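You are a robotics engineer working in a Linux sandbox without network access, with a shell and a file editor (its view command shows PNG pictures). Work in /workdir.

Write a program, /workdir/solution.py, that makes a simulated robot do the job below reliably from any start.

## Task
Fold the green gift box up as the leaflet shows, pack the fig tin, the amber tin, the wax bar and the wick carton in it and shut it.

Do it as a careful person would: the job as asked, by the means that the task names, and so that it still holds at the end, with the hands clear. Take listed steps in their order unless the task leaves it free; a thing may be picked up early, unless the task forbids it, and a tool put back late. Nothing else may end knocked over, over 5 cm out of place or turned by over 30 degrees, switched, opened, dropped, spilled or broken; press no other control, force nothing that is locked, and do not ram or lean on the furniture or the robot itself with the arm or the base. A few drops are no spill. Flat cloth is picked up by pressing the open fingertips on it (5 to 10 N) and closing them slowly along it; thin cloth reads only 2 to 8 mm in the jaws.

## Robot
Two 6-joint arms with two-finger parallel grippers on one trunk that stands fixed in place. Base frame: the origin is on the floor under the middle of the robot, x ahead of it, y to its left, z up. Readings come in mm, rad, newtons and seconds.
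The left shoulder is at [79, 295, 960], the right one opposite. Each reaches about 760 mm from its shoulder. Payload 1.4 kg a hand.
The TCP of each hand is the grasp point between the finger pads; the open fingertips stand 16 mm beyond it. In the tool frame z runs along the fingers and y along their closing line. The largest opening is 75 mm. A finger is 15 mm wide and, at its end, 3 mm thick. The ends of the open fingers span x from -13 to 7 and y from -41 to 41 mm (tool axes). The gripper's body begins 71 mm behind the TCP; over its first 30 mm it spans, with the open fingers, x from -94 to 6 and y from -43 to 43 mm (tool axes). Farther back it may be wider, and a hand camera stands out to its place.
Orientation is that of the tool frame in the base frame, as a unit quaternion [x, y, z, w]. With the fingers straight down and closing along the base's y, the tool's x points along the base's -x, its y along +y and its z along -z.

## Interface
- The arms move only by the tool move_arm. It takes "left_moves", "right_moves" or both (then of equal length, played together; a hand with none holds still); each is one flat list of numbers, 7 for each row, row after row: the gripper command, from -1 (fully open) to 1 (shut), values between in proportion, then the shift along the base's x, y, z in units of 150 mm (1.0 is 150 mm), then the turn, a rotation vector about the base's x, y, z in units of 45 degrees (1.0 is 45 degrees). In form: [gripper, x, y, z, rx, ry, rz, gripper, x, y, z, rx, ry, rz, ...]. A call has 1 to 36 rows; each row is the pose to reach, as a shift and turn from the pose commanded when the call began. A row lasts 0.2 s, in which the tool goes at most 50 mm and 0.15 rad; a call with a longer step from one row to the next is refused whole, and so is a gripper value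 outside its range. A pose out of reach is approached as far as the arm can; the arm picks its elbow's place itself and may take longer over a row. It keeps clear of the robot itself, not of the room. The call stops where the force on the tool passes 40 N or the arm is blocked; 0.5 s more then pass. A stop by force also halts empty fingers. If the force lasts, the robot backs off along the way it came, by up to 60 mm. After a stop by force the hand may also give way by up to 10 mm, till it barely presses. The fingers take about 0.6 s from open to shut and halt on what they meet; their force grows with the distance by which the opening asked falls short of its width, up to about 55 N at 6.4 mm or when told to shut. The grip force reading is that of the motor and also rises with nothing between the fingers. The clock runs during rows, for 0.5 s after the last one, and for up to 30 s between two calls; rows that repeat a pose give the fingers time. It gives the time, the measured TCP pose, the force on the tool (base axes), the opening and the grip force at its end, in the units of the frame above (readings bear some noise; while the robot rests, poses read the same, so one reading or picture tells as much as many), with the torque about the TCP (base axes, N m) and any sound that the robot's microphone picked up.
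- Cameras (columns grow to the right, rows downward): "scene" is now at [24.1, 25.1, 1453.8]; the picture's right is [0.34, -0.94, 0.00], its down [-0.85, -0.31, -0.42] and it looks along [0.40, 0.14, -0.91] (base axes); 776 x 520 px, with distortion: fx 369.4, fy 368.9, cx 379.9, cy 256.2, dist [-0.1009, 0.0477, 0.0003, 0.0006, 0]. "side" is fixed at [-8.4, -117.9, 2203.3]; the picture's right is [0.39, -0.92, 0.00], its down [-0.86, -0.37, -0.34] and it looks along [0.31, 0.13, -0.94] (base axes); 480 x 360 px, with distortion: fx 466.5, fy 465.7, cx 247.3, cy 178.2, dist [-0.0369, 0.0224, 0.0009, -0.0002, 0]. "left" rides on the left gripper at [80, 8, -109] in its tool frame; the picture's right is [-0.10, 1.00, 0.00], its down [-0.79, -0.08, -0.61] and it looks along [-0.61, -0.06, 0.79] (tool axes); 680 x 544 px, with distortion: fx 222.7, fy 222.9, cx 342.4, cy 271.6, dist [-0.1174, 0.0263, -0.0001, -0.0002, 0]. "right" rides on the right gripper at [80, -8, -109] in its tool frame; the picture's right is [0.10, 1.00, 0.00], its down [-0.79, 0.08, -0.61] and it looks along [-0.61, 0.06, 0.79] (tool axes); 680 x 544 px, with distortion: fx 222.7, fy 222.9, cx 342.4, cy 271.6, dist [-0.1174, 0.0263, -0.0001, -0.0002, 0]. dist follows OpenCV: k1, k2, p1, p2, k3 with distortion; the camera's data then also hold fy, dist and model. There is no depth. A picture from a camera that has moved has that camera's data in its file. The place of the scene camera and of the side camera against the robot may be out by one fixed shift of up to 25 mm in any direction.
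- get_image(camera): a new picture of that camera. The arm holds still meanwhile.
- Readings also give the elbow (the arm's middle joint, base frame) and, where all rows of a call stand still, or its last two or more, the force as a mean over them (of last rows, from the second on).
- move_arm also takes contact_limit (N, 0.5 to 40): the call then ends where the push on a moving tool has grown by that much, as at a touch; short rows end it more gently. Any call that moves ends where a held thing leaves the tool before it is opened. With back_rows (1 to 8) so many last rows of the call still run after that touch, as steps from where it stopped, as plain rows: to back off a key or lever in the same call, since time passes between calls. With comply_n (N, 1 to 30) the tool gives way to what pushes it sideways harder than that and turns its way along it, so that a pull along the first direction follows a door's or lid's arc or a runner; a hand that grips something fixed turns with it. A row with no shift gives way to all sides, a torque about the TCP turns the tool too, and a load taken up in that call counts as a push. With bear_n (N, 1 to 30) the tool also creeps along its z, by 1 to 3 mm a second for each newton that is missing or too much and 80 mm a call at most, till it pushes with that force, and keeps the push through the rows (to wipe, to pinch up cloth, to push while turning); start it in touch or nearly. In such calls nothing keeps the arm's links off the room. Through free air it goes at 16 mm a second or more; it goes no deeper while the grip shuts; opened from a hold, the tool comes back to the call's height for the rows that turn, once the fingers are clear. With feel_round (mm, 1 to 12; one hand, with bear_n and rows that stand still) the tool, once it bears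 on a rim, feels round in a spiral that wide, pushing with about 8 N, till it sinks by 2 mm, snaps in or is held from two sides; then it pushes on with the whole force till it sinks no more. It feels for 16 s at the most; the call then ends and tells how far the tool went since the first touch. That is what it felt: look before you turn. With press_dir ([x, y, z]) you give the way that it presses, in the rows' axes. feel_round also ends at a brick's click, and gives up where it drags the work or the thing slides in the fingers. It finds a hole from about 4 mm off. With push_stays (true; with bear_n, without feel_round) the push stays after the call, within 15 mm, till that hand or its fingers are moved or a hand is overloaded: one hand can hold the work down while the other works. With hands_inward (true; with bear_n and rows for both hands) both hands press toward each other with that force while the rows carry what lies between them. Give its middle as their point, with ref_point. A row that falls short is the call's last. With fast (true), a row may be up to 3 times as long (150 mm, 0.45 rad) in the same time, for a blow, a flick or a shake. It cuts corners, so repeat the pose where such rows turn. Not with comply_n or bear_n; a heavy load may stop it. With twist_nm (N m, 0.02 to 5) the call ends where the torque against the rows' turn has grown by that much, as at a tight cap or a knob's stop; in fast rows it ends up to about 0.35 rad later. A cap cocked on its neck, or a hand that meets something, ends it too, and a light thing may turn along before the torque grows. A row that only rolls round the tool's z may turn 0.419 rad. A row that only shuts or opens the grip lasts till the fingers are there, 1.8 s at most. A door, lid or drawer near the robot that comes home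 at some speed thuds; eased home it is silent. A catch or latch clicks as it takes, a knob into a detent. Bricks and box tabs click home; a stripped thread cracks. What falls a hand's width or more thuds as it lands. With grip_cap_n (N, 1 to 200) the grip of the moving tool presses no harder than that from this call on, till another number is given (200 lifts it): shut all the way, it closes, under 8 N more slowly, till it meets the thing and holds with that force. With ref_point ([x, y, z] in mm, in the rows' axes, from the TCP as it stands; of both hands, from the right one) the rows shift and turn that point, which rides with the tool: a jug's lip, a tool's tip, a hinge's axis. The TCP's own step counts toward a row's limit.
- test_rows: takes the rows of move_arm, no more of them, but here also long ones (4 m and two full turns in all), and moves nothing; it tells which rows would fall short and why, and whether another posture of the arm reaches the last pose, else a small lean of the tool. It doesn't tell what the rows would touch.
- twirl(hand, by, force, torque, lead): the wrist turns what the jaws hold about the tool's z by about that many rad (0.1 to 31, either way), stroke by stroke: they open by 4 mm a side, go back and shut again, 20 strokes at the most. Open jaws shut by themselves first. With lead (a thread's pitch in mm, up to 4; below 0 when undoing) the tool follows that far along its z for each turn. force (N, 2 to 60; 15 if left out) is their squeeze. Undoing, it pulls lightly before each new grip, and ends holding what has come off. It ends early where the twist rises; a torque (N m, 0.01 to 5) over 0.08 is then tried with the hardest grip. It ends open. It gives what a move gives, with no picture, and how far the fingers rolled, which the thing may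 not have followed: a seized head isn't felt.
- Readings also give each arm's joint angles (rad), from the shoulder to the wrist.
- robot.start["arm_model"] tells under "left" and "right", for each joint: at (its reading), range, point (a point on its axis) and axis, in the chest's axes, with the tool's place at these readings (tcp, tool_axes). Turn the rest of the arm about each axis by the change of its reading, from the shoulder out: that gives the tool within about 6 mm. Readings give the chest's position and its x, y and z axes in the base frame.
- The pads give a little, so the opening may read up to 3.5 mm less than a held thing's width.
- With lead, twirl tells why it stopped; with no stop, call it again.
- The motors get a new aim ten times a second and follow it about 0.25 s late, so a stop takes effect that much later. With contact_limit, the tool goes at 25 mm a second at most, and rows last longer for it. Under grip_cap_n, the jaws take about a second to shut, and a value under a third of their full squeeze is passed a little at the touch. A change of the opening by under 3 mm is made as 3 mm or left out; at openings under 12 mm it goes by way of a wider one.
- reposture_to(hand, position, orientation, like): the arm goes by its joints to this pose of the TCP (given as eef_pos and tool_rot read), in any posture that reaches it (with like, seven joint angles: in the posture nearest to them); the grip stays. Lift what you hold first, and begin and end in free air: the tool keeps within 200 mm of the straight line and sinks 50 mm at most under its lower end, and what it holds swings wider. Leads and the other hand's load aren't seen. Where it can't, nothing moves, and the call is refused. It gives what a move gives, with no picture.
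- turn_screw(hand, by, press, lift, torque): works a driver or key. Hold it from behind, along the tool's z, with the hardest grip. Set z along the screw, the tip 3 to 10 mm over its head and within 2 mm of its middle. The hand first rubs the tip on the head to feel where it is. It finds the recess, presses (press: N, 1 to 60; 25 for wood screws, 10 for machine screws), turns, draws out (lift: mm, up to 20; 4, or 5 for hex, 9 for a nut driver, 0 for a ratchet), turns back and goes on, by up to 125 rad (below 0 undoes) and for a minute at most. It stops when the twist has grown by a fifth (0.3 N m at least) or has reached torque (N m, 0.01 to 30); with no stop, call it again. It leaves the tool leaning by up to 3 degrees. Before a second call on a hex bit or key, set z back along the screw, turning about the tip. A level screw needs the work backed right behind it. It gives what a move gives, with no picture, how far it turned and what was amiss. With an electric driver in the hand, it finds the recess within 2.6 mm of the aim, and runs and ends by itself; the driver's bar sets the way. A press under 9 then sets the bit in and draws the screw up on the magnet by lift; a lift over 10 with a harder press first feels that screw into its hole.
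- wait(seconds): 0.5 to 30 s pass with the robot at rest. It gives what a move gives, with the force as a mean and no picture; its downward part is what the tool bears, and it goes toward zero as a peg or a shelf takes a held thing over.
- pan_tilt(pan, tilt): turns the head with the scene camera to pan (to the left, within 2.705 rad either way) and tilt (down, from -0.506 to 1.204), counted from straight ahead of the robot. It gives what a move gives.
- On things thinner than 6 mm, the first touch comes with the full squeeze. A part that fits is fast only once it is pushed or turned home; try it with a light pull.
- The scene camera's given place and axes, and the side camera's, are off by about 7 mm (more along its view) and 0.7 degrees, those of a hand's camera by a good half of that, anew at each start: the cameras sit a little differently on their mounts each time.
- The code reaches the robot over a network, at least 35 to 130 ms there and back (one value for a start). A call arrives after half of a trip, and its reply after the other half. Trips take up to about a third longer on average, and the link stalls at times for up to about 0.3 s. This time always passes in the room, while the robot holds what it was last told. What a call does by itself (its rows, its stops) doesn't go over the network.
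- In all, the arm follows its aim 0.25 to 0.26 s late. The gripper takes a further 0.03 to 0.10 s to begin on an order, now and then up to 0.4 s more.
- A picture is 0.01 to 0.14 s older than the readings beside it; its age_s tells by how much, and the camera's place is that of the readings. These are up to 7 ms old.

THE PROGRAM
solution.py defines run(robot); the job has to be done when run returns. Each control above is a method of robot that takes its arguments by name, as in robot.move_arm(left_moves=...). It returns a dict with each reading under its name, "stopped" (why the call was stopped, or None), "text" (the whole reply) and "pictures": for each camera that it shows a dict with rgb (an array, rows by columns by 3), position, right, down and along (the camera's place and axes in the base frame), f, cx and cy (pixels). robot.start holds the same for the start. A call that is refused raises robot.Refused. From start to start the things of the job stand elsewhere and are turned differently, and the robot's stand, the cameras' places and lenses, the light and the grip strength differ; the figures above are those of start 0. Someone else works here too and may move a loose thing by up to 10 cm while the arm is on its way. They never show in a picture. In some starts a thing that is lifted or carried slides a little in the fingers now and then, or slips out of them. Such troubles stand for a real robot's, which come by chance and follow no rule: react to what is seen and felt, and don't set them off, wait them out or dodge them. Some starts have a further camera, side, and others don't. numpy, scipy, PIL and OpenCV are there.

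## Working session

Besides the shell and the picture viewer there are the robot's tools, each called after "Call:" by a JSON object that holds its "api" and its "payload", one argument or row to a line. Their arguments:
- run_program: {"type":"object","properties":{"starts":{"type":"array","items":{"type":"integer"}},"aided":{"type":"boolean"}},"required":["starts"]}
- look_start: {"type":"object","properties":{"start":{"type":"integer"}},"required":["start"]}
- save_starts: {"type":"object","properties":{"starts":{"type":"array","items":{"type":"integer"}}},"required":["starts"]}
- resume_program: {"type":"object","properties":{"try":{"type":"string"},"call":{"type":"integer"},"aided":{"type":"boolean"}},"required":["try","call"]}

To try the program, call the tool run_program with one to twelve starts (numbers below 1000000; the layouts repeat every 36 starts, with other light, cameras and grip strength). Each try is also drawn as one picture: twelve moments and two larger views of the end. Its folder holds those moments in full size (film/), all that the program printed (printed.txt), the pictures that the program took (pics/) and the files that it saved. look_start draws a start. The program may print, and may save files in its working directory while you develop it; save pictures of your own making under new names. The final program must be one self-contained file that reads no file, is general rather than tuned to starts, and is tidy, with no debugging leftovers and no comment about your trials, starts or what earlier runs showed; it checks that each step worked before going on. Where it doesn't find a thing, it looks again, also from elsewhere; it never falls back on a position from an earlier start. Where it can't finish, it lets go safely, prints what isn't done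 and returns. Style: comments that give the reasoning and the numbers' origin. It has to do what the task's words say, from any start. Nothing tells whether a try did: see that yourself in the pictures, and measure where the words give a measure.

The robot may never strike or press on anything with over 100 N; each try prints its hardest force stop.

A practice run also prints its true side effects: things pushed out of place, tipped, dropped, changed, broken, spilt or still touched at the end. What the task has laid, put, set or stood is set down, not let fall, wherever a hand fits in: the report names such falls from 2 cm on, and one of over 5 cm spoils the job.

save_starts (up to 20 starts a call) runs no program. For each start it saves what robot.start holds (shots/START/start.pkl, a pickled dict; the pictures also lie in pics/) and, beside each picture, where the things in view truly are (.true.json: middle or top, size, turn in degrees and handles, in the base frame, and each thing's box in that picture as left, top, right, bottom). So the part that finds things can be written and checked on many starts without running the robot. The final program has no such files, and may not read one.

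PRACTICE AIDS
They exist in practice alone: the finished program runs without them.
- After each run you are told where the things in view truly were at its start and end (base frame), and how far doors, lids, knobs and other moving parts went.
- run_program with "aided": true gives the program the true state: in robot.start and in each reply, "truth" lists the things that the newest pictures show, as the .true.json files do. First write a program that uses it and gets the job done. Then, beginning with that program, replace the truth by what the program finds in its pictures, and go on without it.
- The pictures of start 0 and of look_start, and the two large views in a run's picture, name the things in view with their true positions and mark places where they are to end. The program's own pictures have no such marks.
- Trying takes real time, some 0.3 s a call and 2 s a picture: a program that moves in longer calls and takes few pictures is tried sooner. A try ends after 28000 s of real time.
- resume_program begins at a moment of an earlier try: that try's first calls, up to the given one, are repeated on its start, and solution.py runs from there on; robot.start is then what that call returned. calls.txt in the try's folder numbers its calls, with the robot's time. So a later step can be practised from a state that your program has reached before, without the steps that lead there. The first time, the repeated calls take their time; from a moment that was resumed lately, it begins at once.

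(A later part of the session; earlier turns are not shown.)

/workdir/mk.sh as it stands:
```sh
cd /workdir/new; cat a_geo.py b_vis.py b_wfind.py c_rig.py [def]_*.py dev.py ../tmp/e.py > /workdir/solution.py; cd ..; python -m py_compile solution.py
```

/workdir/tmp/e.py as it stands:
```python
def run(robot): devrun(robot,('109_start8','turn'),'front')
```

```bash
cd /workdir; cat new/dev.py; cat new/d_moves.py
```

```text
import pickle, glob
LOG=open('log.txt','w')
def log(*a): print(*a,file=LOG,flush=True)
np.set_printoptions(linewidth=200,formatter={'float':lambda x:'%.0f'%x})
def f1(v,n=1): return '['+' '.join('%.*f'%(n,x) for x in v)+']'
def short(n): return ''.join(w[0] for w in n.split())
LONG={short(n):n for n in FOLDS}; LONG.update(lf='flap',llw='left wing',rlw='right wing')
def draw(view,folds,sc=1):
    im=cv2.resize(np.clip(view.rgb*min(2.2,150/np.percentile(view.rgb,75)),0,255).astype(np.uint8),None,fx=sc,fy=sc,interpolation=cv2.INTER_CUBIC)
    for n,(Rn,tn) in frames(folds).items():
        poly=PANELS[n][3]; pts=np.vstack([np.linspace(a,b,8) for a,b in zip(poly,np.roll(poly,-1,0))])
        uv=np.clip((view.project(np.c_[pts,0*pts[:,0]]@Rn.T+tn)+.5)*sc-.5,-5000,5000)
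        cv2.polylines(im,[(uv*16).astype(np.int32)],True,(255,0,255),1,cv2.LINE_AA,4)
    return im
class Tap:
    def __init__(s,robot): s.r=robot; s.start=robot.start; s.Refused=robot.Refused; s.truth={}; s.n=0; s.fresh=set(); s.take(robot.start)
    def take(s,r):
        t=r.get('truth') or []
        t=t.get('things',[]) if isinstance(t,dict) else t
        if t: s.fresh={x['name'][15:].replace('lid ','') for x in t}
        for x in t: s.truth[x['name']]=x
    def __getattr__(s,k):
        def f(**kw):
            r=getattr(s.r,k)(**kw); s.n+=1; s.take(r)
            for l in r.get('text','').split('\n'):
                if re.search('click|sound|heard|thud|crack',l): log('    SOUND',s.n,l[:150])
            if r.get('stopped'): log('    STOP',s.n,r['stopped'][11:70])
            return r
        return f
class DevRig(Rig):
    quiet=False; cheat=False
    def restore(s,run,name):
        d=pickle.load(open(sorted(glob.glob(f'/workdir/runs/{run}*/state_{name}.pkl'))[0],'rb')); tr=s.robot.truth
        s.robot.n=d.pop('_n'); s.robot.truth=d.pop('_truth'); s.robot.truth.update(tr); s.__dict__.update(d)
    def save(s,name,say=True):
        d={k:v for k,v in s.__dict__.items() if k not in ('robot','reply','last','q')}; d['_n']=s.robot.n; d['_truth']=s.robot.truth
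        pickle.dump(d,open(f'state_{name}.pkl','wb'))
        if say: log('SAVED',name,'at call',s.robot.n)
    def tfolds(s):
        return {n[15:].replace('lid ','') :t['now'] for n,t in s.robot.truth.items() if n.startswith('green') and 'now' in t}
    def angles(s):
        now={short(n):a for n,a in s.tfolds().items()}; old=s.__dict__.setdefault('told',{}); b=s.robot.truth.get('green gift box')
        out=['%s=%.0f'%(n,a) for n,a in sorted(now.items()) if abs(a-old.get(n,0))>1.4]; old.update({n:a for n,a in now.items() if abs(a-old.get(n,0))>1.4})
        if now.get('fw',0)>80 and now.get('iw',0)>80 and now.get('bw',0)<5:
            a=np.cumsum([now[k] for k in ('fw','wt','iw')]); tip=(-65.5,.75)+sum(l*ruler(x)*(-1,1) for l,x in zip((48.6,5.9,48),a)); out=['TIP',f1(tip),f1([now[k] for k in ('fw','wt','iw')])]
        if b:
            c=np.r_[b['centre'],wrap(b['yaw']+90),b['tilt']]
            if np.abs(c-old.get('box',0)).max()>1.1: out.append('BOX'+str(c)); old['box']=c
        return ' '.join(out)
    def tbox(s):
        b=s.robot.truth.get('green gift box')
        if not b: return ''
        B,o=s.box(); return 'box %s %.0f off %s %.1f%s'%(o[:2],np.degrees(s.x[35]),o+.75*Z-b['centre'],wrap(np.degrees(s.x[35])-b['yaw']-90),' tilt %s'%b['tilt'] if b['tilt'] else '')
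    def look(s,name,loose=None,guesses=({},),view=None):
        p0=s.where(name) if name in HANDS else 0; before=dict(s.folds); fit='RAISED'
        try:
            fit=Rig.look(s,name,loose,guesses,view); return fit
        finally:
            v,f=s.last; tf=s.tfolds()
            pickle.dump((name,s.pic,v.R,v.t,before,s.folds,tf,f and (f.correction,f.folds),s.robot.truth.get('green gift box')),open('look_%03d.pkl'%s.robot.n,'wb'))
            bad=[n for n in FOLDS if n in tf and n in s.robot.fresh and abs(s.folds[n]-tf[n])>5]
            log('   look',s.robot.n,name[0],'NONE' if fit is None else fit if fit=='RAISED' else '','%d/%d'%(f.fits.sum(),len(f.fits)) if f else '',s.where(name)-p0 if name in HANDS else '',s.tbox(),
                ' '.join('%s=%.0f(%.0f)'%(short(n),s.folds[n],tf.get(n,np.nan)) for n in {*(loose or ()),*bad}),'OFF' if bad else '')
    def resid(s,h):
        q=inverse(h,*s.aim[h][:2]); e=q-s.error(h,q,s.x)-s.q[h]
        log('   resid',h[0],1000*e,'slack',f1(s.slack[h]/FRICTION),'q',f1(q))
    def picture(s,name):
        v=Rig.picture(s,name); s.pic=s.robot.n; return v
    def move(s,ways,note='',pt=TIP,**kw):
        B,o=s.box(); rows=s.sample(ways,kw.get('step',30),kw.get('turn',.11))
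        for h in rows:
            m=min(leeway(h,*r[:2]) for r in rows[h])
            if m<0.04: log('LIMIT',h,round(m,2))
        try: Rig.move(s,ways,**kw)
        finally:
            r=s.reply
            extra=[l[:170].replace('hand out of reach, approached as far as the arm can','SHORT') for l in r['text'].split('\n') if not l.startswith(('t:','left_','right_','chest','head','left joints','right joints'))]
            for h in rows:
                p,R=rows[h][-1][:2]
                if extra or note or not s.quiet: log(' .',s.robot.n,note,h[0],(p+R@pt-o)@B,'is',s.where(h,pt),'F',s.force(h),'w%.1f g%.0f'%(s.opening(h),r[h+'_grip_force']),extra or '',s.angles())
def start(robot,state=None):
    r=DevRig(Tap(robot))
    if state: r.restore(*state)
    return r

import time,traceback
_attempt,_sight=attempt,sight
def attempt(rig,what,step,check,tries=4):
    done=rig.__dict__.setdefault('done',set())
    if what in done and 'aside' not in what: return
    def st(c):
        log('TRY',what,c,'call',rig.robot.n); rig.save('%d'%rig.robot.n,False)
        try: step(c)
        except Blocked as e: log('BLOCKED',e); raise
    def ch():
        ok=check(); log('  =>',what,ok,'|',' '.join('%s=%.0f'%(short(n),a) for n,a in rig.tfolds().items() if abs(a)>3)); return ok
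    _attempt(rig,what,st,ch,tries); done.add(what)
def sight(rig,name,view,least=0.8):
    pose,q=locate_good(view,name,lambda place: inside_table(rig,place)>0); t=rig.robot.truth.get(name); b=rig.robot.truth.get('green gift box')
    ok=_sight(rig,name,view,least)
    log('   sight',rig.robot.n,name,'%.2f'%q,pose if pose is not None else '',*(('off',pose[:2]-t['centre'][:2]-(rig.box()[1]-b['centre'])[:2],'z',t['centre'][2],'tilt',t['tilt']) if t and pose is not None else ()))
    return ok
def devrun(robot,state=None,last=None,quiet=False):
    r=start(robot,state); r.quiet=quiet; names=[f.__name__[6:] for f in STAGES]; t0=time.time()
    try:
        for f in STAGES[0 if not state else names.index(state[1])+1 if state[1] in names else r.stage:names.index(last)+1 if last else None]:
            r.stage=STAGES.index(f); f(r); r.save(f.__name__[6:])
            if f is stage_survey: log('PLAN',r.table,r.leaflet,r.first,*('%s%.1f'%(r.stands[n],r.margins[n]) for n in r.margins))
        let_go(r); log('END OK')
    except Exception as e:
        log('END',type(e).__name__,e); log(traceback.format_exc()[-900:] if not isinstance(e,Unfinished) else '')
    r.picture('scene'); b=r.robot.truth.get('green gift box')
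    if b: log('FINAL',' '.join('%s=%.0f'%(short(n),a) for n,a in r.tfolds().items()),*[(np.array(t['centre'])-b['centre'])@rz(b['yaw']+90) for t in map(r.robot.truth.get,GOODS) if t],'calls',r.robot.n,'%.0fs'%(time.time()-t0))
class Hand:
    """One hand of the rig, with a frame of its own on the box: x ahead of the robot, y outward to the
    hand's side, z up. So one description of a way serves both hands and all flaps."""

    def __init__(self, rig, name, turn=0, origin=(0, 0), outward=0):
        self.rig, self.name, self.flip = rig, name, np.diag([1.0, outward or SIDE[name], 1])
        self.M = rz(turn) @ self.flip
        self.origin = self.M @ (*origin, 0)

    def at(self, place, attitude, width=None, point=TIP, push=(0, 0, 0)):
        M = self.M
        return self.rig.at(self.origin + M @ place, M @ attitude @ self.flip, width, self.flip @ point, M @ push)

    def go(self, *way, **options):
        self.rig.move({self.name: way}, **options)

    def drive(self, most, *way, **options):
        return self.rig.drive(self.name, way, most, **options)

    def where(self, point=TIP):
        return (self.rig.where(self.name, self.flip @ point) - self.origin) @ self.M

    def attitude(self):
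        return self.M.T @ self.rig.attitude(self.name) @ self.flip

    def look(self, *how):
        return self.rig.look(self.name, *how)

    def grip(self, width):
        """The next move starts with this order to the fingers."""
        p, R, _, wrench = self.rig.aim[self.name]
        self.rig.aim[self.name] = p, R, width, wrench

    def rise(self):
        """Waypoints that take the push off and lead straight up, clear of the card."""
        if self.name in self.rig.parked:
            return []
        (x, y, z), R = self.where(), self.attitude()
        return [self.at((x, y, z), R), self.rig.within_reach(self.name, self.at((x, y, max(z, self.rig.ceiling())), R))]

    def park(self):
        self.rig.park(self.name)


def down(force):
    return 0, 0, -force


def ray(degrees):
    """In a crease's frame: the direction of its flap when that is folded by an angle."""
    return rx(degrees) @ Y


def corner(nod, y=0):
    """The part of a fingertip that meets the table when the hand leans forward by nod."""
    return 1.5 + 4.5 * np.clip(nod / 10, -1, 1), y, 16


def near(name, angle, span):
    """Guesses for a look: a fold at angles 10 degrees apart."""
    return [{name: a} for a in np.arange(max(0, angle - span), angle + span + 1, 10)]


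# ---------------------------------------------------------------- sides and ears

def hold(hand, x, y, tilt=20, nod=0, force=14):
    """Pins the card to the table with the shut fingers."""
    R, tip = rx(-tilt) @ ry(-nod), corner(nod)
    hand.go(*hand.rise(), hand.at((x, y, 75), R, 0, tip), hand.at((x, y, 14), R, 0, tip))
    hand.go(hand.at((x, y, 0), R, 0, tip), hand.at((x, y, 0), R, 0, tip, down(force)), step=8)


def at_side(rig, side, name, turn):
    """A hand in the frame of a side's crease; it faces the lid, or with a turn of 180 the front."""
    return Hand(rig, name, turn, (0, HALF_V), -SIDE[side] if turn else SIDE[side])


def pry(rig, side, name, turn=0, nod=0, force=24, cap=12, tilt=26):
    hand = at_side(rig, side, name, turn)

    def at(y, z, roll, width, finger, push=0):
        return hand.at((0, y, z), rx(roll) @ ry(-nod), width, corner(nod, finger), down(push))

    rig.park(OTHER[name])
    hand.go(*hand.rise(), at(WALL + 6, 75, -2, 75, 37.5))
    hand.go(at(WALL + 6, 10, -2, 75, 37.5), step=15)
    hand.look()
    y = WALL - 34.3
    hand.go(at(y + 1, 0, -2, 75, 0), at(y + 1, 0, -2, 75, 0, 7),
            *(at(y, 0, -2, w, 0, f) for w, f in ((70, 7), (65, 7), (65, 7), (65, force))), step=8, rest=0)
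    hand.grip(0)
    y -= 32.5
    hand.go(*(at(y, 0, roll, 0, -31.5, force) for roll in (3, tilt)), rest=3, grip_cap_n=cap)
    hand.grip(75)
    hand.go(at(y, 0, tilt, 75, -31.5), at(y, 50, 10, 75, -31.5), grip_cap_n=200)
    rig.unsure(2, 1)
    rig.folds[side + " side"] = 10
    hand.park()


def sweep(rig, side, name, turn=0, nod=0, pin=0):
    """The hand of that name stands a side up, while the other pins the card at u = pin."""
    hand, holder, fold = at_side(rig, side, name, turn), Hand(rig, OTHER[name], -rig.placed()[2]), side + " side"
    R, tip = rx(-38) @ ry(-nod), corner(nod)

    def arc(angle, radius, point, normal=0, radial=0):
        return hand.at(radius * ray(angle), R, 0, point, rx(angle) @ (0, -radial, normal))

    hold(holder, *((pin, -15 * SIDE[side], 0) @ holder.M)[:2], nod=nod)
    hand.go(*hand.rise(), hand.at((0, WALL + 15, 75), R, 0, tip), hand.at((0, WALL + 15, 25), R, 0, tip))
    hand.go(hand.at((0, WALL + 11, 7), R, 0, tip), step=15)
    hand.look({fold: 6})
    start = rig.folds[fold]
    if start < 5:
        raise Blocked(f"the {fold} lies too flat for a finger to get under it")
    if start < 45:
        y = WALL - 2 - 24 * ruler(start)[1]
        hand.go(hand.at((0, WALL + 7, 1), R, 0, tip), hand.at((0, y, 1), R, 0, tip), hand.at((0, y, 1), R, 0, tip, (0, -3, 0)), step=5)
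        hand.go(*(arc(a, WALL, (tip[0], -4.5, 6), 4, 2.5) for a in np.arange(start + 3, 56, 8)), step=8)
    else:
        hand.go(arc(25, WALL - 10, (tip[0], -3, 16)), arc(45, WALL - 10, (tip[0], -3, 16)), step=10)
    hand.go(*(arc(a, WALL - 10, (tip[0], -3, 16), 4) for a in (65, 80, 95, 110)), step=10)
    hand.drive(12, *(arc(a, WALL - 10, (tip[0], -3, 16), 4) for a in (125, 140, 152, 160, 160, 160)), step=10, rest=2)
    hand.go(*(arc(a, WALL - 10, tip) for a in np.linspace(150, 45, 6)), step=15)
    rig.folds.update({fold: 88, side + " front ear": -33, side + " back ear": -33})
    rig.play.update({side + " front ear": 4, side + " back ear": 4})


def side_moves(rig, side, prying=None, sweeping=None):
    if rig.folds[side + " side"] < 6:
        pry(rig, side, *prying or [side])
    sweep(rig, side, *sweeping or [side])


def ear_moves(rig, side, end, peak=165):
    """end is -1 for the front ear and 1 for the back ear."""
    hand, holder = Hand(rig, side), Hand(rig, OTHER[side])
    start = min(rig.folds[side + (" front ear" if end < 0 else " back ear")], 40)

    def arc(angle, off=4, force=0):
        tilt = np.interp(angle, (0, 90, 150), (25, 15, 5))
        R = lean(-70, tilt, -120) if end < 0 else lean(-90, tilt)
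        c, s = ruler(angle)
        normal = np.array([end * s, c, 0])
        return np.array([end * (62.7 + 42 * c), 87 - 42 * s, 22]) + off * normal, R, 0, TIP, -force * normal

    hold(holder, *((92, 10, 15, 10) if end < 0 else (-62, 10, 15)))
    (u, v, z), R = arc(start, 20)[:2]
    hand.go(*hand.rise(), hand.at((u, v, 80), R, 0), hand.at((u, v, z), R), step=20)
    hand.go(*(hand.at(*arc(a, 4, 2.5)) for a in np.linspace(start + 10, peak, 16)), step=10, rest=5)
    hand.go(*(hand.at(*arc(a, 8)) for a in range(peak, 49, -20)), step=15)


# ---------------------------------------------------------------- front and back wall

FACE, END = (1.5, -4.5, 6), (1.5, -3, 16)   # where the inner side of a shut fingertip meets a flap


def front_moves(rig):
    hand, holder = Hand(rig, "left", 90, (-60, HALF_U)), Hand(rig, "right")
    R, length, wall = rx(-38), 100.3, dict.fromkeys(LOCKED[:3], 6)

    def arc(angle, radius, point, normal=0, radial=0):
        return hand.at(radius * ray(angle), R, 0, point, rx(angle) @ (0, -radial, normal))

    def brace(angle, radius, tilt, width, force=4):
        return hand.at(radius * ray(angle), rx(-tilt), width, (1.5, width / 2, 16), force * ray(angle + 90))

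    def grasp(depth, angle, width=None, pitch=0, push=0):
        p = (WALL - depth) * ray(angle) + (25 - 240, HALF_V, 0)
        return holder.at(ry(pitch) @ p + (240, 0, 0), ry(pitch) @ rx(angle - 90) @ rz(180) @ ry(-35), width, push=down(push))

    def over(phi, d, tilt, force=0, width=None):
        p = CARD / 2 * Z + WALL * ray(91) + 5.9 * ray(90 + min(0.8 * phi, 110)) + d * ray(90 + phi) + 2 * ray(phi)
        span = (np.interp(phi, (0, 60, 100, 125), (25, 14, 6, 1)) - p[1]) / ruler(tilt)[0]
        return hand.at(p, rx(-tilt), width or span, (1.5, -span / 2, 16), -force * ray(min(phi, 90)))

    def astride(tilt, depth, width, push=3, twist=0):
        return hand.at((0, CARD / 2, WALL + 1), rz(twist) @ rx(tilt), width, (1.5, width / 2, 16 - depth), down(push))

    def fold_over():
        hand.go(*hand.rise(), hand.at((0, length + 15, 75), R, 0), hand.at((0, length + 15, 25), R))
        hand.go(hand.at((0, length + 11, 7), R), step=15)
        hand.look()
        if rig.folds["front wall"] < 15:
            holder.go(grasp(28, 94, pitch=6), step=10)
            hand.go(hand.at((0, length - 20, 4), R), step=8)
            rig.folds.update({"front wall": 12, "wall top": 5, "inner wall": 5})
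        rig.move({"right": [grasp(28, 94), grasp(28, 94, push=12)], "left": [hand.at((0, length - 26, 5), R, push=(0, -1, -1))]}, step=8)
        rig.unsure(3, 1)
        hand.look(wall)
        if rig.folds["wall top"] + rig.folds["inner wall"] < 50 or rig.folds["front wall"] < 30:
            hand.drive(8, *(hand.at((0, y, 3), R, push=(0, -3, 0)) for y in (62, 52, 42)), step=6)
            hand.go(*(arc(a, 46, FACE, 4, 2) for a in (28, 38, 48, 56)), step=8)
            hand.drive(8, *(arc(a, 38, END, 4) for a in (65, 75, 85, 91, 91)), step=8, rest=2)
            hand.go(hand.at((0, 4, 60), rx(-45), 0, push=(0, -3, 0)), step=10)
            hand.drive(14, *(over(phi, max(10, 22 - phi / 5), 45, 5 + phi / 25) for phi in (0, 15, 30, 45, 60, 75, 90)), step=10, rest=2)
            hand.drive(14, *(over(phi, 10, 40, 8) for phi in (100, 110, 120)), step=10, rest=2)
            for phi, tilt, force, width in ((130, 40, 11, 20), (140, 35, 9, 17), (148, 30, 7, 13)):
                hand.go(over(phi, 10, tilt, force, width), rest=3)
            hand.go(over(135, 16, 30, 2), over(135, 28, 24, 2), over(142, 38, 16, 2), over(150, 40, 6, 2), step=10, rest=2)
        else:
            hand.go(brace(20, 60, 38, 65, 0), brace(25, 32, 38, 65, 0), step=10)
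            hand.drive(9, *(brace(a, 32, 38, 65) for a in (45, 60, 75, 86, 91)),
                       *(brace(91, *how) for how in ((32, 38, 45), (30, 26, 38), (26, 16, 34), (18, 8, 30))), step=5, rest=2)

    holder.go(*holder.rise(), grasp(-35, rig.folds["right side"], 40))
    holder.look()
    holder.go(grasp(28, rig.folds["right side"]), step=15)
    holder.grip(0)
    holder.go(grasp(28, rig.folds["right side"]), rest=3)
    holder.go(grasp(28, 94))
    rig.folds["right side"] = 92
    rig.unsure(3, 1)
    if rig.folds["front wall"] > 80:
        hand.go(*hand.rise(), hand.at((80, -3, 75), rx(-5), 45))
        hand.look()
        hand.go(hand.at((80, -3, 35), rx(-5)), hand.at((10, -3, 22), rx(-5)), step=20)
    else:
        fold_over()
    for tilt, depth, width in ((4, 38, 28), (4, 38, 19), (2, 36, 12.5)):
        hand.go(astride(tilt, depth, width), step=4, rest=3)
    if rig.opening("left") > 16 or hand.where()[2] > 20:
        raise Blocked("the inner wall does not come down")
    for tilt, depth, force, twist in ((6, 35, 0, 0), (9, 35, 0, 0), (9, 35, 0, -5), (9, 35, 0, -10), (9, 38, 6, -10), (9, 40, 12, -10), (9, 41, 16, -10),
                                      (9, 42, 12, -5), (6, 45, 6, 0), (2, 46, 3, 0)):
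        hand.go(astride(tilt, depth, 12.5, force, twist), turn=0.02, rest=2)
    hand.go(astride(2, 42, 20), rest=3)
    hand.go(hand.at((10, -3, 22), rx(-5), 45), hand.at((80, -3, 35), rx(-5)), hand.at((100, -3, 70), rx(0)), hand.at((115, -3, 70), rz(60), 0))
    rig.folds.update(dict.fromkeys(LOCKED[3:], 90))
    rig.unsure(2, 1)
    hand.look(dict.fromkeys(LOCKED[:3], 4), [dict(zip(LOCKED, angles)) for angles in ((90, 80, 99), (52, 50, 60), (42, 35, 68))])
    if rig.folds["front wall"] > 80:
        hand.go(hand.at((115, -4, 50), rz(60), 0), step=8, rest=3)
        for force in (8, 16, 24, 30):
            hand.go(hand.at((115, -4, 50), rz(60), 0, push=down(force)), rest=3)
        hand.go(hand.at((115, -4, 50), rz(60)), hand.at((115, -4, 90), rz(60)))
    hand.park()
    holder.go(grasp(28, 90))
    holder.grip(40)
    holder.go(grasp(28, 90), grasp(28, 90), grasp(-35, 90), step=15)


LOCKED = ["front wall", "wall top", "inner wall", "left side", "right side", "left front ear", "right front ear"]


def clamp(rig):
    """The left hand takes the finished front wall, which is stiff enough to hold the box by, and
    slides the box to its stand."""
    holder = Hand(rig, "left", 90, (0, HALF_U))
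    if not rig.clamped:
        holder.go(*holder.rise(), holder.at((0, -3, 80), rx(0), 36))
        holder.look()
        holder.go(holder.at((0, -3, 22), rx(0)), step=15)
        holder.grip(0)
        holder.go(holder.at((0, -3, 22), rx(0)), rest=3)
        rig.clamped = True
    if not rig.at_stand(6, 2):
        way = []
        for pose in np.linspace(rig.placed(), rig.stand, 5)[1:]:
            rig.place(pose)
            way.append(holder.at((0, -3, 22), rx(0)))
        holder.go(*way, step=15, turn=0.08, rest=3)
        rig.unsure(3, 2)
        rig.look("scene")
    return holder


def unclamp(rig, park=True):
    if rig.clamped:
        holder, rig.clamped = Hand(rig, "left", 90, (0, HALF_U)), False
        holder.grip(24)
        holder.go(holder.at((0, -3, 22), rx(0)), rest=3)
        holder.go(holder.at((0, -3, 58), rx(0)), holder.at((0, 40, 80), rx(-15)), step=20)
        if park:
            holder.park()
        rig.unsure(2, 1)


def back_moves(rig):
    holder, hand = clamp(rig), Hand(rig, "right", 90, (0, HALF_U))
    R, length = rx(-42), 211.8

    def arc(angle, radius, point, normal=0):
        return hand.at(radius * ray(angle), R, 0, point, normal * ray(angle + 90))

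    def pitch(angle, push=0):
        return holder.at(rx(-angle) @ (0, -3, 22), rx(-angle), push=down(push))

    hand.go(*hand.rise(), hand.at((0, length + 20, 75), R, 0), hand.at((0, length + 15, 12), R))
    hand.look()
    holder.go(pitch(8), rest=3)
    hand.go(hand.at((0, length - 14, 5), R), step=8)
    holder.go(pitch(0), pitch(0, 6))
    hand.go(*(arc(a, r, FACE) for a, r in ((8, 210), (16, 211), (24, 212), (32, 212), (40, 212), (48, 212))), step=15)
    hand.go(*(arc(a, 202, END, 1) for a in (56, 64, 72, 80, 88, 93)), step=15, rest=3)
    hand.go(*(arc(a, r, TIP) for a, r in ((80, 202), (70, 202), (60, 202), (45, 205), (42, 245))), step=20)
    rig.folds["back wall"] = 32


# ---------------------------------------------------------------- wings, flap and lid

# For each flap of the lid: where its crease is taken and how that lies, in the frame of the lid's
# crease; the box's turn and the hand's nod at which the right arm reaches it.
LID_FOLDS = {"left wing": ((82.1, 78, 0), -90, -122, 44), "right wing": ((-82.1, 78, 0), 90, -48, -25), "flap": ((-10, 123.2, 0), 0, -88, 20)}


def on_lid(rig, name, up, place, attitude, width, point, push=(0, 0, 0)):
    """A waypoint in the frame of a crease on the lid; up is 1 with the lid as it rests, 0 with it pressed flat."""
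    crease, turn = LID_FOLDS[name][:2]
    wall = up * rig.folds["back wall"]
    L = rx(wall + up * rig.folds["lid"])
    C = L @ rz(turn)
    return Hand(rig, "right", 90, (0, HALF_U)).at(CARD / 2 * Z + WALL * ray(wall) + L @ crease + C @ place, C @ attitude, width, point, C @ push)


def bend_moves(rig, name):
    hand, nod = Hand(rig, "right"), LID_FOLDS[name][3]
    peak, low = (108, 0.4) if name == "flap" else (115, 1)

    def at(place, roll, width, up=1.0):
        return on_lid(rig, name, up, place, rx(roll - 90) @ ry(-nod), width, corner(nod))

    def pinch(angle):
        return at(17 * ray(angle), angle, 0, np.interp(angle, (40, peak), (1, low)))

    clamp(rig)
    hand.go(*hand.rise(), at((0, 58, 12), 40, 40))
    hand.look()
    hand.go(at((0, 17, 0), 40, 40), step=20)
    hand.grip(0)
    hand.go(pinch(40), rest=3)
    hand.go(*(pinch(angle) for angle in (65, 85, peak)), rest=3)
    hand.go(pinch(85), pinch(60))
    hand.grip(30)
    hand.go(pinch(60), pinch(60), at(65 * ray(60), 60, 30))
    hand.look({"back wall": 6, name: 6}, near(name, 40, 40))


def flatten_moves(rig, name):
    hand, (nod, flip) = Hand(rig, "right"), (0, 1) if name == "left wing" else (-20, -1)

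    def squeeze(y, z, push=18, up=0.0, lift=0, inward=0):
        w = np.hypot(y + 47, z)
        R = rx(np.degrees(np.arctan2(z, y + 47))) @ ry(-nod) @ rz(90 - 90 * flip)
        return on_lid(rig, name, up, (0, -47, lift), R, w, corner(flip * nod, -flip * w / 2), (0, -inward, -push))

    hand.go(*hand.rise(), squeeze(28, 0, 0, 0.5, 90))
    hand.look({name: 5})
    hand.go(*(squeeze(28, 0, 0, up) for up in (1, 0.5, 0.1)), step=15)
    hand.go(squeeze(28, 2, 0), squeeze(28, 2), step=6)
    for y, z, force in ((17, 10, 0), (8, 22, 2), (-4, 27, 4), (-17, 22, 5), (-23, 13, 5), (-23, 3, 3), (-23, -2, 2)):
        hand.go(squeeze(y, z, inward=force), step=5, turn=0.07)
    hand.go(squeeze(-22, 13), squeeze(-15, 22), squeeze(-2, 27), squeeze(10, 15), squeeze(10, 0, 0, 0.3, 10), squeeze(10, 0, 0, 0.5, 70), step=15)
    rig.unsure(3, 2)
    hand.look({"back wall": 10, name: 6}, near(name, 80, 30))


def shut_moves(rig):
    hand, other = (Hand(rig, name, 90, (0, HALF_U), -1) for name in ("right", "left"))
    hinge, heel, span = (-10, 0, WALL + CARD / 2), (-10, 0.8, 38), 66

    def lift(angle, radius, depth, force=0.0):
        return hand.at((-10, 0, 0) + radius * ray(angle), rx(-42) @ ry(-10), 0, (1.5, 0, 16 - depth), force * ray(angle + 90))

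    def push(angle, radius=59, width=span, force=1.0):
        return hand.at(hinge + radius * ray(angle) + 0.8 * ray(angle - 90), rx(-40) @ ry(-10), width, corner(10, -width / 2), force * ray(angle + 90))

    def rock(tilt, forward, force):
        return hand.at(heel + span * ray(180 - tilt), rx(-tilt) @ ry(-10), span, corner(10, -span / 2), (0, -forward, -force))

    def finger(y, z, force=0):
        return other.at((0, y, z), rx(55), 0, push=(0, force, 0))

    def tuck(lid, flap, depth, force=0):
        _, y, z = hinge + 123.2 * ray(lid) + depth * ray(lid + flap) + 0.8 * ray(lid + flap - 90)
        return finger(y, max(z, 59), force)

    rest = rig.folds["back wall"]
    clamp(rig)
    hand.go(*hand.rise(), hand.at((0, 240, 130), rx(-42) @ ry(-10), 0))
    hand.look()
    hand.go(lift(rest - 6, 200, 14), lift(rest - 6, 172, 14))
    hand.go(*(lift(a, 172, 14) for a in np.arange(min(rest, 49), 50, 8)), step=15)
    hand.go(*(lift(a, 150, 0, 0.5) for a in (58, 66, 74, 82, 88)), step=15, rest=2)
    rig.folds["back wall"] = 80
    unclamp(rig, False)
    other.go(finger(-165, 62))
    other.look({"back wall": 8, "lid": 6})
    other.go(finger(-150, 46), finger(-133, 36), step=10)
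    hand.go(push(92, 95, 0), push(96, 80, 33), push(100), step=8, rest=2)
    for angles in ((110, 120), (130, 138), (144, 149)):
        hand.go(*map(push, angles), step=6, rest=2)
    rig.folds.update({"back wall": 89, "lid": 61})
    other.go(finger(-170, 62), finger(-172, 115), tuck(150, 20, 40))
    other.look({"back wall": 2, "lid": 6, "flap": 6})
    lid = np.clip(rig.folds["back wall"] + rig.folds["lid"], 144, 157) + 2
    for flap, force in ((50, 0), (70, 1), (90, 3), (112, 4)):
        rig.move({"left": [tuck(lid, flap, 29, force)], "right": [rock(40, 0.7 * force, 1)]}, step=6, rest=2)
    for share in (0.25, 0.5, 0.75, 1):
        rig.move({"left": [tuck(lid + share * (167 - lid), 112 - 4 * share, 29, 4)], "right": [rock(40 - 18 * share, 2, 2)]}, step=4, rest=2)
    rig.move({"left": [finger(-128, 66), finger(-165, 90)], "right": [rock(22, 0, 2)]}, step=8)
    for tilt, force in ((16, 3), (10, 4), (9, 8)):
        hand.go(rock(tilt, 1, force), step=4, rest=3)
    hand.go(rock(10, 0, 0), hand.at((-10, 10, 60), rx(-15) @ ry(-10), span, corner(10, span / 2)), step=8)
    rig.folds.update(SHUT)


SHUT = dict.fromkeys(FOLDS, 90)
```

```bash
cd /workdir; echo "def run(robot): devrun(robot)" > tmp/e.py; sh mk.sh; grep -n "front wall\", lambda" solution.py; cat new/c_rig.py
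```

```text
1972:    attempt(rig, "fold and lock the front wall", lambda count: (haul(rig), front_moves(rig)), check, 6)
# ---------------------------------------------------------------- the robot

# Measured on the arms: how far each joint trails its command (rad), and its stiffness (N m/rad).
FRICTION = np.array([0.005, 0.012, 0.008, 0.007, 0.006, 0.007])
STIFFNESS = np.array([80, 80, 80, 20, 20, 10.0])

# One Kalman filter holds all that the readings do not tell: each arm's fixed joint errors, a
# smaller part of them that only holds near the posture of the last look, the scene camera's error
# (mm, rad) and the box's pose (mm, rad).
FIXED = {"left": slice(0, 6), "right": slice(6, 12)}
LOCAL = {"left": slice(12, 18), "right": slice(18, 24)}
SCENE, BOX = slice(24, 30), slice(30, 36)
FIXED_SD = np.radians([1, 1, 1, 2.5, 2.5, 2.5])
LOCAL_SD = np.radians([0.15, 0.15, 0.2, 0.3, 0.3, 0.3])
SCENE_SD = np.repeat([15, np.radians(1)], 3)
VIEW_SD = np.repeat([0.4, np.radians(0.15)], 3)


def between(a, b, f):
    """The pose that lies the fraction f of the way from a to b, with whatever numbers follow it."""
    return (a[0] + f * (b[0] - a[0]), turned(f * turn_of(b[1] @ a[1].T)) @ a[1],
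            *(u + f * (v - u) for u, v in zip(a[2:], b[2:])))


class Blocked(Exception):
    """A move that ended early, or a look that does not show what it should: the step has to begin anew."""


class Rig:
    """Moves the hands to true poses, given in the box's frame, and keeps track of the box."""

    def __init__(self, robot):
        self.robot = robot
        self.x = np.zeros(36)
        self.P = np.diag(np.r_[FIXED_SD, FIXED_SD, LOCAL_SD, LOCAL_SD, SCENE_SD, np.zeros(6)] ** 2)
        self.folds, self.play = dict.fromkeys(FOLDS, 0.0), {}
        self.parked, self.clamped, self.goods, self.heard = set(), False, {}, ""
        self.table = self.leaflet = self.stand = self.load = None
        self.read(robot.start)
        self.looked_at = dict(self.q)
        self.sent, self.aim, self.slack, self.mount = {}, {}, {}, {}
        for hand in HANDS:
            self.settle(hand, 75)

    def read(self, reply):
        self.reply = reply
        self.heard += str(reply.get("heard", ""))
        self.q = {hand: np.delete(np.array(reply[hand + "_joint angles"]), 2) for hand in HANDS}

    def reading(self, hand):
        return np.array(self.reply[hand + "_eef_pos"]), Rotation.from_quat(self.reply[hand + "_tool_rot"]).as_matrix()

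    def opening(self, hand):
        return self.reply[hand + "_grip_width"]

    def force(self, hand):
        return np.array(self.reply.get(hand + "_mean force", self.reply[hand + "_ft_force"])) @ self.box()[0]

    def settle(self, hand, width):
        """Takes the hand's measured pose as the commanded one, as the robot does after a stop."""
        self.sent[hand] = self.reading(hand)
        self.aim[hand] = (*self.pose(hand), width, np.zeros(6))
        self.slack[hand] = np.zeros(6)

    # ---- what is known

    def nearness(self, hand, q):
        return np.exp(-np.sum((q - self.looked_at[hand]) ** 2) / 1.5)

    def error(self, hand, q, x):
        return x[FIXED[hand]] + self.nearness(hand, q) * x[LOCAL[hand]]

    def pose(self, hand, x=None):
        """The true pose of a TCP in the base frame."""
        return forward(hand, self.q[hand] + self.error(hand, self.q[hand], self.x if x is None else x))

    def box(self, x=None):
        b = (self.x if x is None else x)[BOX]
        return turned([b[3], b[4], 0]) @ turned(b[5] * Z), b[:3] + TABLE * Z

    def where(self, hand, point=TIP):
        """A point of the tool in the box's frame."""
        (p, R), (B, origin) = self.pose(hand), self.box()
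        return (p + R @ point - origin) @ B

    def attitude(self, hand):
        return self.box()[0].T @ self.aim[hand][1] @ DOWN

    def placed(self):
        """The box's x, y and yaw."""
        return np.array([*self.x[BOX][:2], np.degrees(self.x[BOX][5])])

    def place(self, pose):
        self.x[BOX][[0, 1, 5]] = *pose[:2], np.radians(pose[2])

    def at_stand(self, shift, turn):
        off = self.placed() - self.stand
        return np.hypot(*off[:2]) < shift and abs(off[2]) < turn

    def rims(self):
        """Points some 12 mm apart on all rims of the card, in the base frame."""
        B, origin = self.box()
        return rim_points(frames(self.folds), RIM_POINT[::3], RIM_PANEL[::3]) @ B.T + origin

    def ceiling(self):
        """A height over the table at which fingertips pass over all of the card."""
        return max(75, self.rims()[:, 2].max() - TABLE + 25)

    def unsure(self, shift, turn):
        """Allows for the box having slid by about so many mm and degrees."""
        self.P[BOX, BOX] += np.diag([shift, shift, 0, 0, 0, np.radians(turn)]) ** 2

    def camera(self, name, view, x=None):
        """The true axes and place of a camera in the base frame."""
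        x = self.x if x is None else x
        if name == "scene":
            return turned(x[SCENE][3:]) @ view.given[0], view.given[1] + x[SCENE][:3]
        (p, R), (Rm, tm) = self.pose(name, x), self.mount[name]
        return R @ Rm, p + R @ tm

    def picture(self, name):
        view = View(self.robot.get_image(camera=name)["pictures"][name])
        view.given = view.R, view.t
        if name in HANDS:
            view.R, view.t = self.mount[name]
            for solid in (RACKS, *((FINGER + self.opening(name) / 2 * Y) * (1, side, 1) for side in (-1, 1))):
                view.cover(solid)
            if self.load and self.load[1] == name:
                view.cover(in_hand(self.load[0], self.load[3], 1.15))
        return view

    def over_table(self, name, view=None):
        """A view with its true pose, counted so that the table top is at its nominal height."""
        view = view or self.picture(name)
        view.R, t = self.camera(name, view)
        view.t = t - self.x[BOX][2] * Z
        return view

    def look(self, name, loose=None, guesses=({},), view=None):
        """Measures the box in a picture, with the folds that have play or are given as loose (by their
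        standard deviation). Each guess is a set of angles to start from. Returns the fit."""
        view, loose = view or self.picture(name), {**self.play, **(loose or {})}
        errors = {hand: self.error(hand, self.q[hand], self.x) for hand in HANDS}
        if name in HANDS:
            keep, part = self.nearness(name, self.q[name]), LOCAL[name]
            self.x[part] *= keep
            self.P[part] *= keep
            self.P[:, part] *= keep
            self.P[part, part] += np.diag((1 - keep ** 2) * LOCAL_SD ** 2)
            self.looked_at[name] = self.q[name]

        def relative(x):
            (R, t), (B, origin) = self.camera(name, view, x), self.box(x)
            return B.T @ R, (t - origin) @ B

        def change(x):
            R, t = relative(x)
            return np.r_[t - t0, turn_of(R @ R0.T)]

        view.R, view.t = R0, t0 = relative(self.x)
        H = np.stack([change(self.x + 1e-4 * e) / 1e-4 for e in np.eye(len(self.x))], 1)
        for seeds in ((0,), range(2 + 16 // len(guesses))):
            doubt = H @ self.P @ H.T + np.diag(VIEW_SD ** 2)
            fit = best_fit(fit_blank(view, doubt, {**self.folds, **guess}, loose, seed) for guess in guesses for seed in seeds)
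            self.last = view, fit
            if fit is None or len(fit.fits) < 40:
                return None
            # Right fits find over 70 % of the rims that are in the open, wrong ones under 60 %.
            if fit.fits.mean() > 0.63:
                break
            self.unsure(10, 4)
            loose = {fold: max(sd, 6) for fold, sd in loose.items()}
        else:
            raise Blocked("the box is not as expected")
        correction, left_over, folds = fit[:3]
        gain = self.P @ H.T @ np.linalg.inv(doubt)
        x0 = self.x
        for _ in range(3):
            self.x = self.x + gain @ (correction - change(self.x) + H @ (self.x - x0)) - (self.x - x0)
        self.P = self.P - gain @ (doubt - left_over) @ gain.T
        self.P = (self.P + self.P.T) / 2
        self.folds = folds
        for hand, (p, R, *rest) in self.aim.items():
            q = inverse(hand, p, R) + self.error(hand, self.q[hand], self.x) - errors[hand]
            self.aim[hand] = (*forward(hand, q), *rest)
        return fit

    # ---- moving

    def at(self, place, attitude, width=None, point=TIP, push=(0, 0, 0)):
        """A waypoint: a point of the tool at a place in the box's frame, pushing there with a force."""
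        B, origin = self.box()
        R, force = B @ attitude @ DOWN, B @ push
        return origin + B @ place - R @ point, R, width, np.r_[force, np.cross(R @ point, force) / 1000]

    def within_reach(self, hand, waypoint):
        """A waypoint in free air, shifted toward the shoulder or away from it if the arm needs that."""
        p, R, *rest = waypoint
        inward = (SHOULDER * (1, -SIDE[hand], 1) - p) * (1, 1, 0)
        places = (p + shift * inward / np.linalg.norm(inward) for shift in (0, 15, -15, 30, -30, 50, -50, 80, -80, 120, 160))
        return next((place for place in places if leeway(hand, place, R) > 0.03), p), R, *rest

    def sample(self, ways, step, turn):
        """Cuts the hands' ways into rows that keep in time with each other."""
        rows, last = {hand: [] for hand in ways}, {hand: self.aim[hand] for hand in ways}
        for k in range(max(map(len, ways.values()))):
            legs, n = {}, 1
            for hand, way in ways.items():
                a, (p, R, width, wrench) = last[hand], way[min(k, len(way) - 1)]
                last[hand] = b = p, R, a[2] if width is None else width, wrench
                r, qa, qb = turn_of(R @ a[1].T), inverse(hand, *a[:2]), inverse(hand, p, R)
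                # A wide roll goes the way round that the wrist can take, which may be the longer one.
                roll = 0 if qa is None or qb is None else abs(qb[5] - qa[5])
                legs[hand] = a, b, (qa, qb) if roll > 1.5 else None
                n = max(n, np.linalg.norm(p - a[0]) / step,
                        max(np.linalg.norm(r), roll * (roll > 1.5)) / turn + np.linalg.norm((wrench - a[3])[:3]) / 8)
            for hand, (a, b, q) in legs.items():
                for f in np.linspace(0, 1, int(np.ceil(n - 1e-6)) + 1)[1:]:
                    p, R, *rest = between(a, b, f)
                    rows[hand].append((p, forward(hand, q[0] + f * (q[1] - q[0]))[1] if q else R, *rest))
        return rows

    def commands(self, hand, rows):
        """The poses to command so that the soft arm gets to the rows' poses and pushes as asked."""
        def joints(p, R, _, wrench):
            q = inverse(hand, p, R)
            if q is None:
                raise Blocked(f"the {hand} arm is too short")
            _, _, points, axes = chain(hand, q)
            return q + (np.cross(axes, (p - points) / 1000) @ wrench[:3] + axes @ wrench[3:]) / STIFFNESS

        before, out = joints(*self.aim[hand]), []
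        for row in rows:
            q = joints(*row)
            self.slack[hand] = np.clip(self.slack[hand] + 3 * (q - before), -FRICTION, FRICTION)
            before = q
            out.append((*forward(hand, q - self.error(hand, q, self.x) + self.slack[hand]), 1 - row[2] / 37.5))
        return out

    def move(self, ways, step=35, turn=0.12, rest=1, carrying=False, **options):
        """Leads each hand through its waypoints, by at most step mm and turn rad a row."""
        self.parked -= set(ways)
        aims = {hand: r + r[-1:] * rest for hand, r in self.sample(ways, step, turn).items()}
        commands = {hand: self.commands(hand, r) for hand, r in aims.items()}
        done, count = 0, len(next(iter(aims.values())))
        while done < count:
            rows, last = [], {hand: (*self.sent[hand], commands[hand][done][2]) for hand in aims}
            for k in range(done, count):
                now = {hand: c[k] for hand, c in commands.items()}
                # The robot takes 50 mm and 0.15 rad a row at the most, and 36 rows a call.
                n = 1 + int(max(max(np.linalg.norm(now[hand][0] - last[hand][0]) / 49,
                                    np.linalg.norm(turn_of(now[hand][1] @ last[hand][1].T)) / 0.147) for hand in aims))
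                if len(rows) + n > 36:
                    break
                rows += [(k, {hand: between(last[hand], now[hand], (i + 1) / n) for hand in aims}) for i in range(n)]
                last = now
            self.read(self.robot.move_arm(**options, **{hand + "_moves": [
                float(v) for p, R, grip in (row[hand] for _, row in rows)
                for v in (np.clip(grip, -1, 1), *(p - self.sent[hand][0]) / 150, *turn_of(R @ self.sent[hand][1].T) / (np.pi / 4))]
                for hand in aims}))
            options.pop("grip_cap_n", None)
            stop = self.reply["stopped"] or next((f"the {hand} arm falls short" for hand in aims
                                                  if f"{hand} hand out of reach" in self.reply["text"]), "")
            row = re.search(r"in row (\d+)", stop)
            k = rows[min(int(row[1]), len(rows)) - 1 if row else -1][0]
            for hand in aims:
                self.aim[hand], self.sent[hand] = aims[hand][k], last[hand][:2]
            if not stop:
                done = k + 1
            elif carrying or "left the tool" not in stop:
                for hand in HANDS:
                    self.settle(hand, self.aim[hand][2])
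                raise Blocked(stop)
            else:
                # Card that gives way between the fingers is also reported as a thing that has left them.
                # Any stop takes the push off both hands, so the other one gets its command anew.
                for hand in HANDS:
                    aims.setdefault(hand, [self.aim[hand]] * count)
                    commands.setdefault(hand, [(*self.sent[hand], 1 - self.aim[hand][2] / 37.5)] * count)
                    self.sent[hand] = self.reading(hand)
                done = max(k, done + 1) if done < count - 1 else done

    def drive(self, hand, way, most, **options):
        """Leads a hand through waypoints against a load. Their push is only a first guess: after each
        one it is scaled by what makes up for the soft arm's lag, to so many N at the most. Returns the last lag."""
        scale = lag = 1
        for p, R, width, wrench in way:
            force = np.linalg.norm(wrench[:3])
            scale = min(scale, most / force)
            self.move({hand: [(p, R, width, scale * wrench)]}, **options)
            (at, axes), along = self.pose(hand), wrench[:3] / force
            lag = (p + R @ TIP - at - axes @ TIP) @ along
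            _, _, points, axes = chain(hand, self.q[hand])
            give = ((np.cross(axes, at - points) @ along) ** 2 / STIFFNESS).sum() / 1000
            scale = max(0, scale + 0.8 * lag / give / force)
        return lag

    def jump(self, hand, waypoint):
        """Goes through free air by the joints; this also makes the commanded pose exactly known."""
        q = inverse(hand, *waypoint[:2])
        p, R = forward(hand, q - self.error(hand, q, self.x))
        self.read(self.robot.reposture_to(hand=hand, position=p.tolist(), orientation=Rotation.from_matrix(R).as_quat().tolist()))
        self.settle(hand, self.aim[hand][2])
        self.sent[hand], self.aim[hand] = (p, R), (*waypoint[:2], *self.aim[hand][2:])
        self.parked.discard(hand)

    def park(self, hand):
        """Takes a hand up and aside, leaning away from the box so that the scene camera sees all of it."""
        if hand not in self.parked:
            rest = np.array([360, SIDE[hand] * 230, TABLE + self.ceiling() + 55]), rx(-20 * SIDE[hand]) @ DOWN
            self.move({hand: [*Hand(self, hand).rise(), (*rest, None, np.zeros(6))]})
            self.parked.add(hand)

    def stand_back(self):
        """Takes both arms out of the scene camera's view of the table."""
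        for hand in HANDS:
            if self.pose(hand)[0][2] < 940:
                self.park(hand)
            self.jump(hand, (np.array([260, SIDE[hand] * 370, 1000]), DOWN))
            self.parked.add(hand)
```

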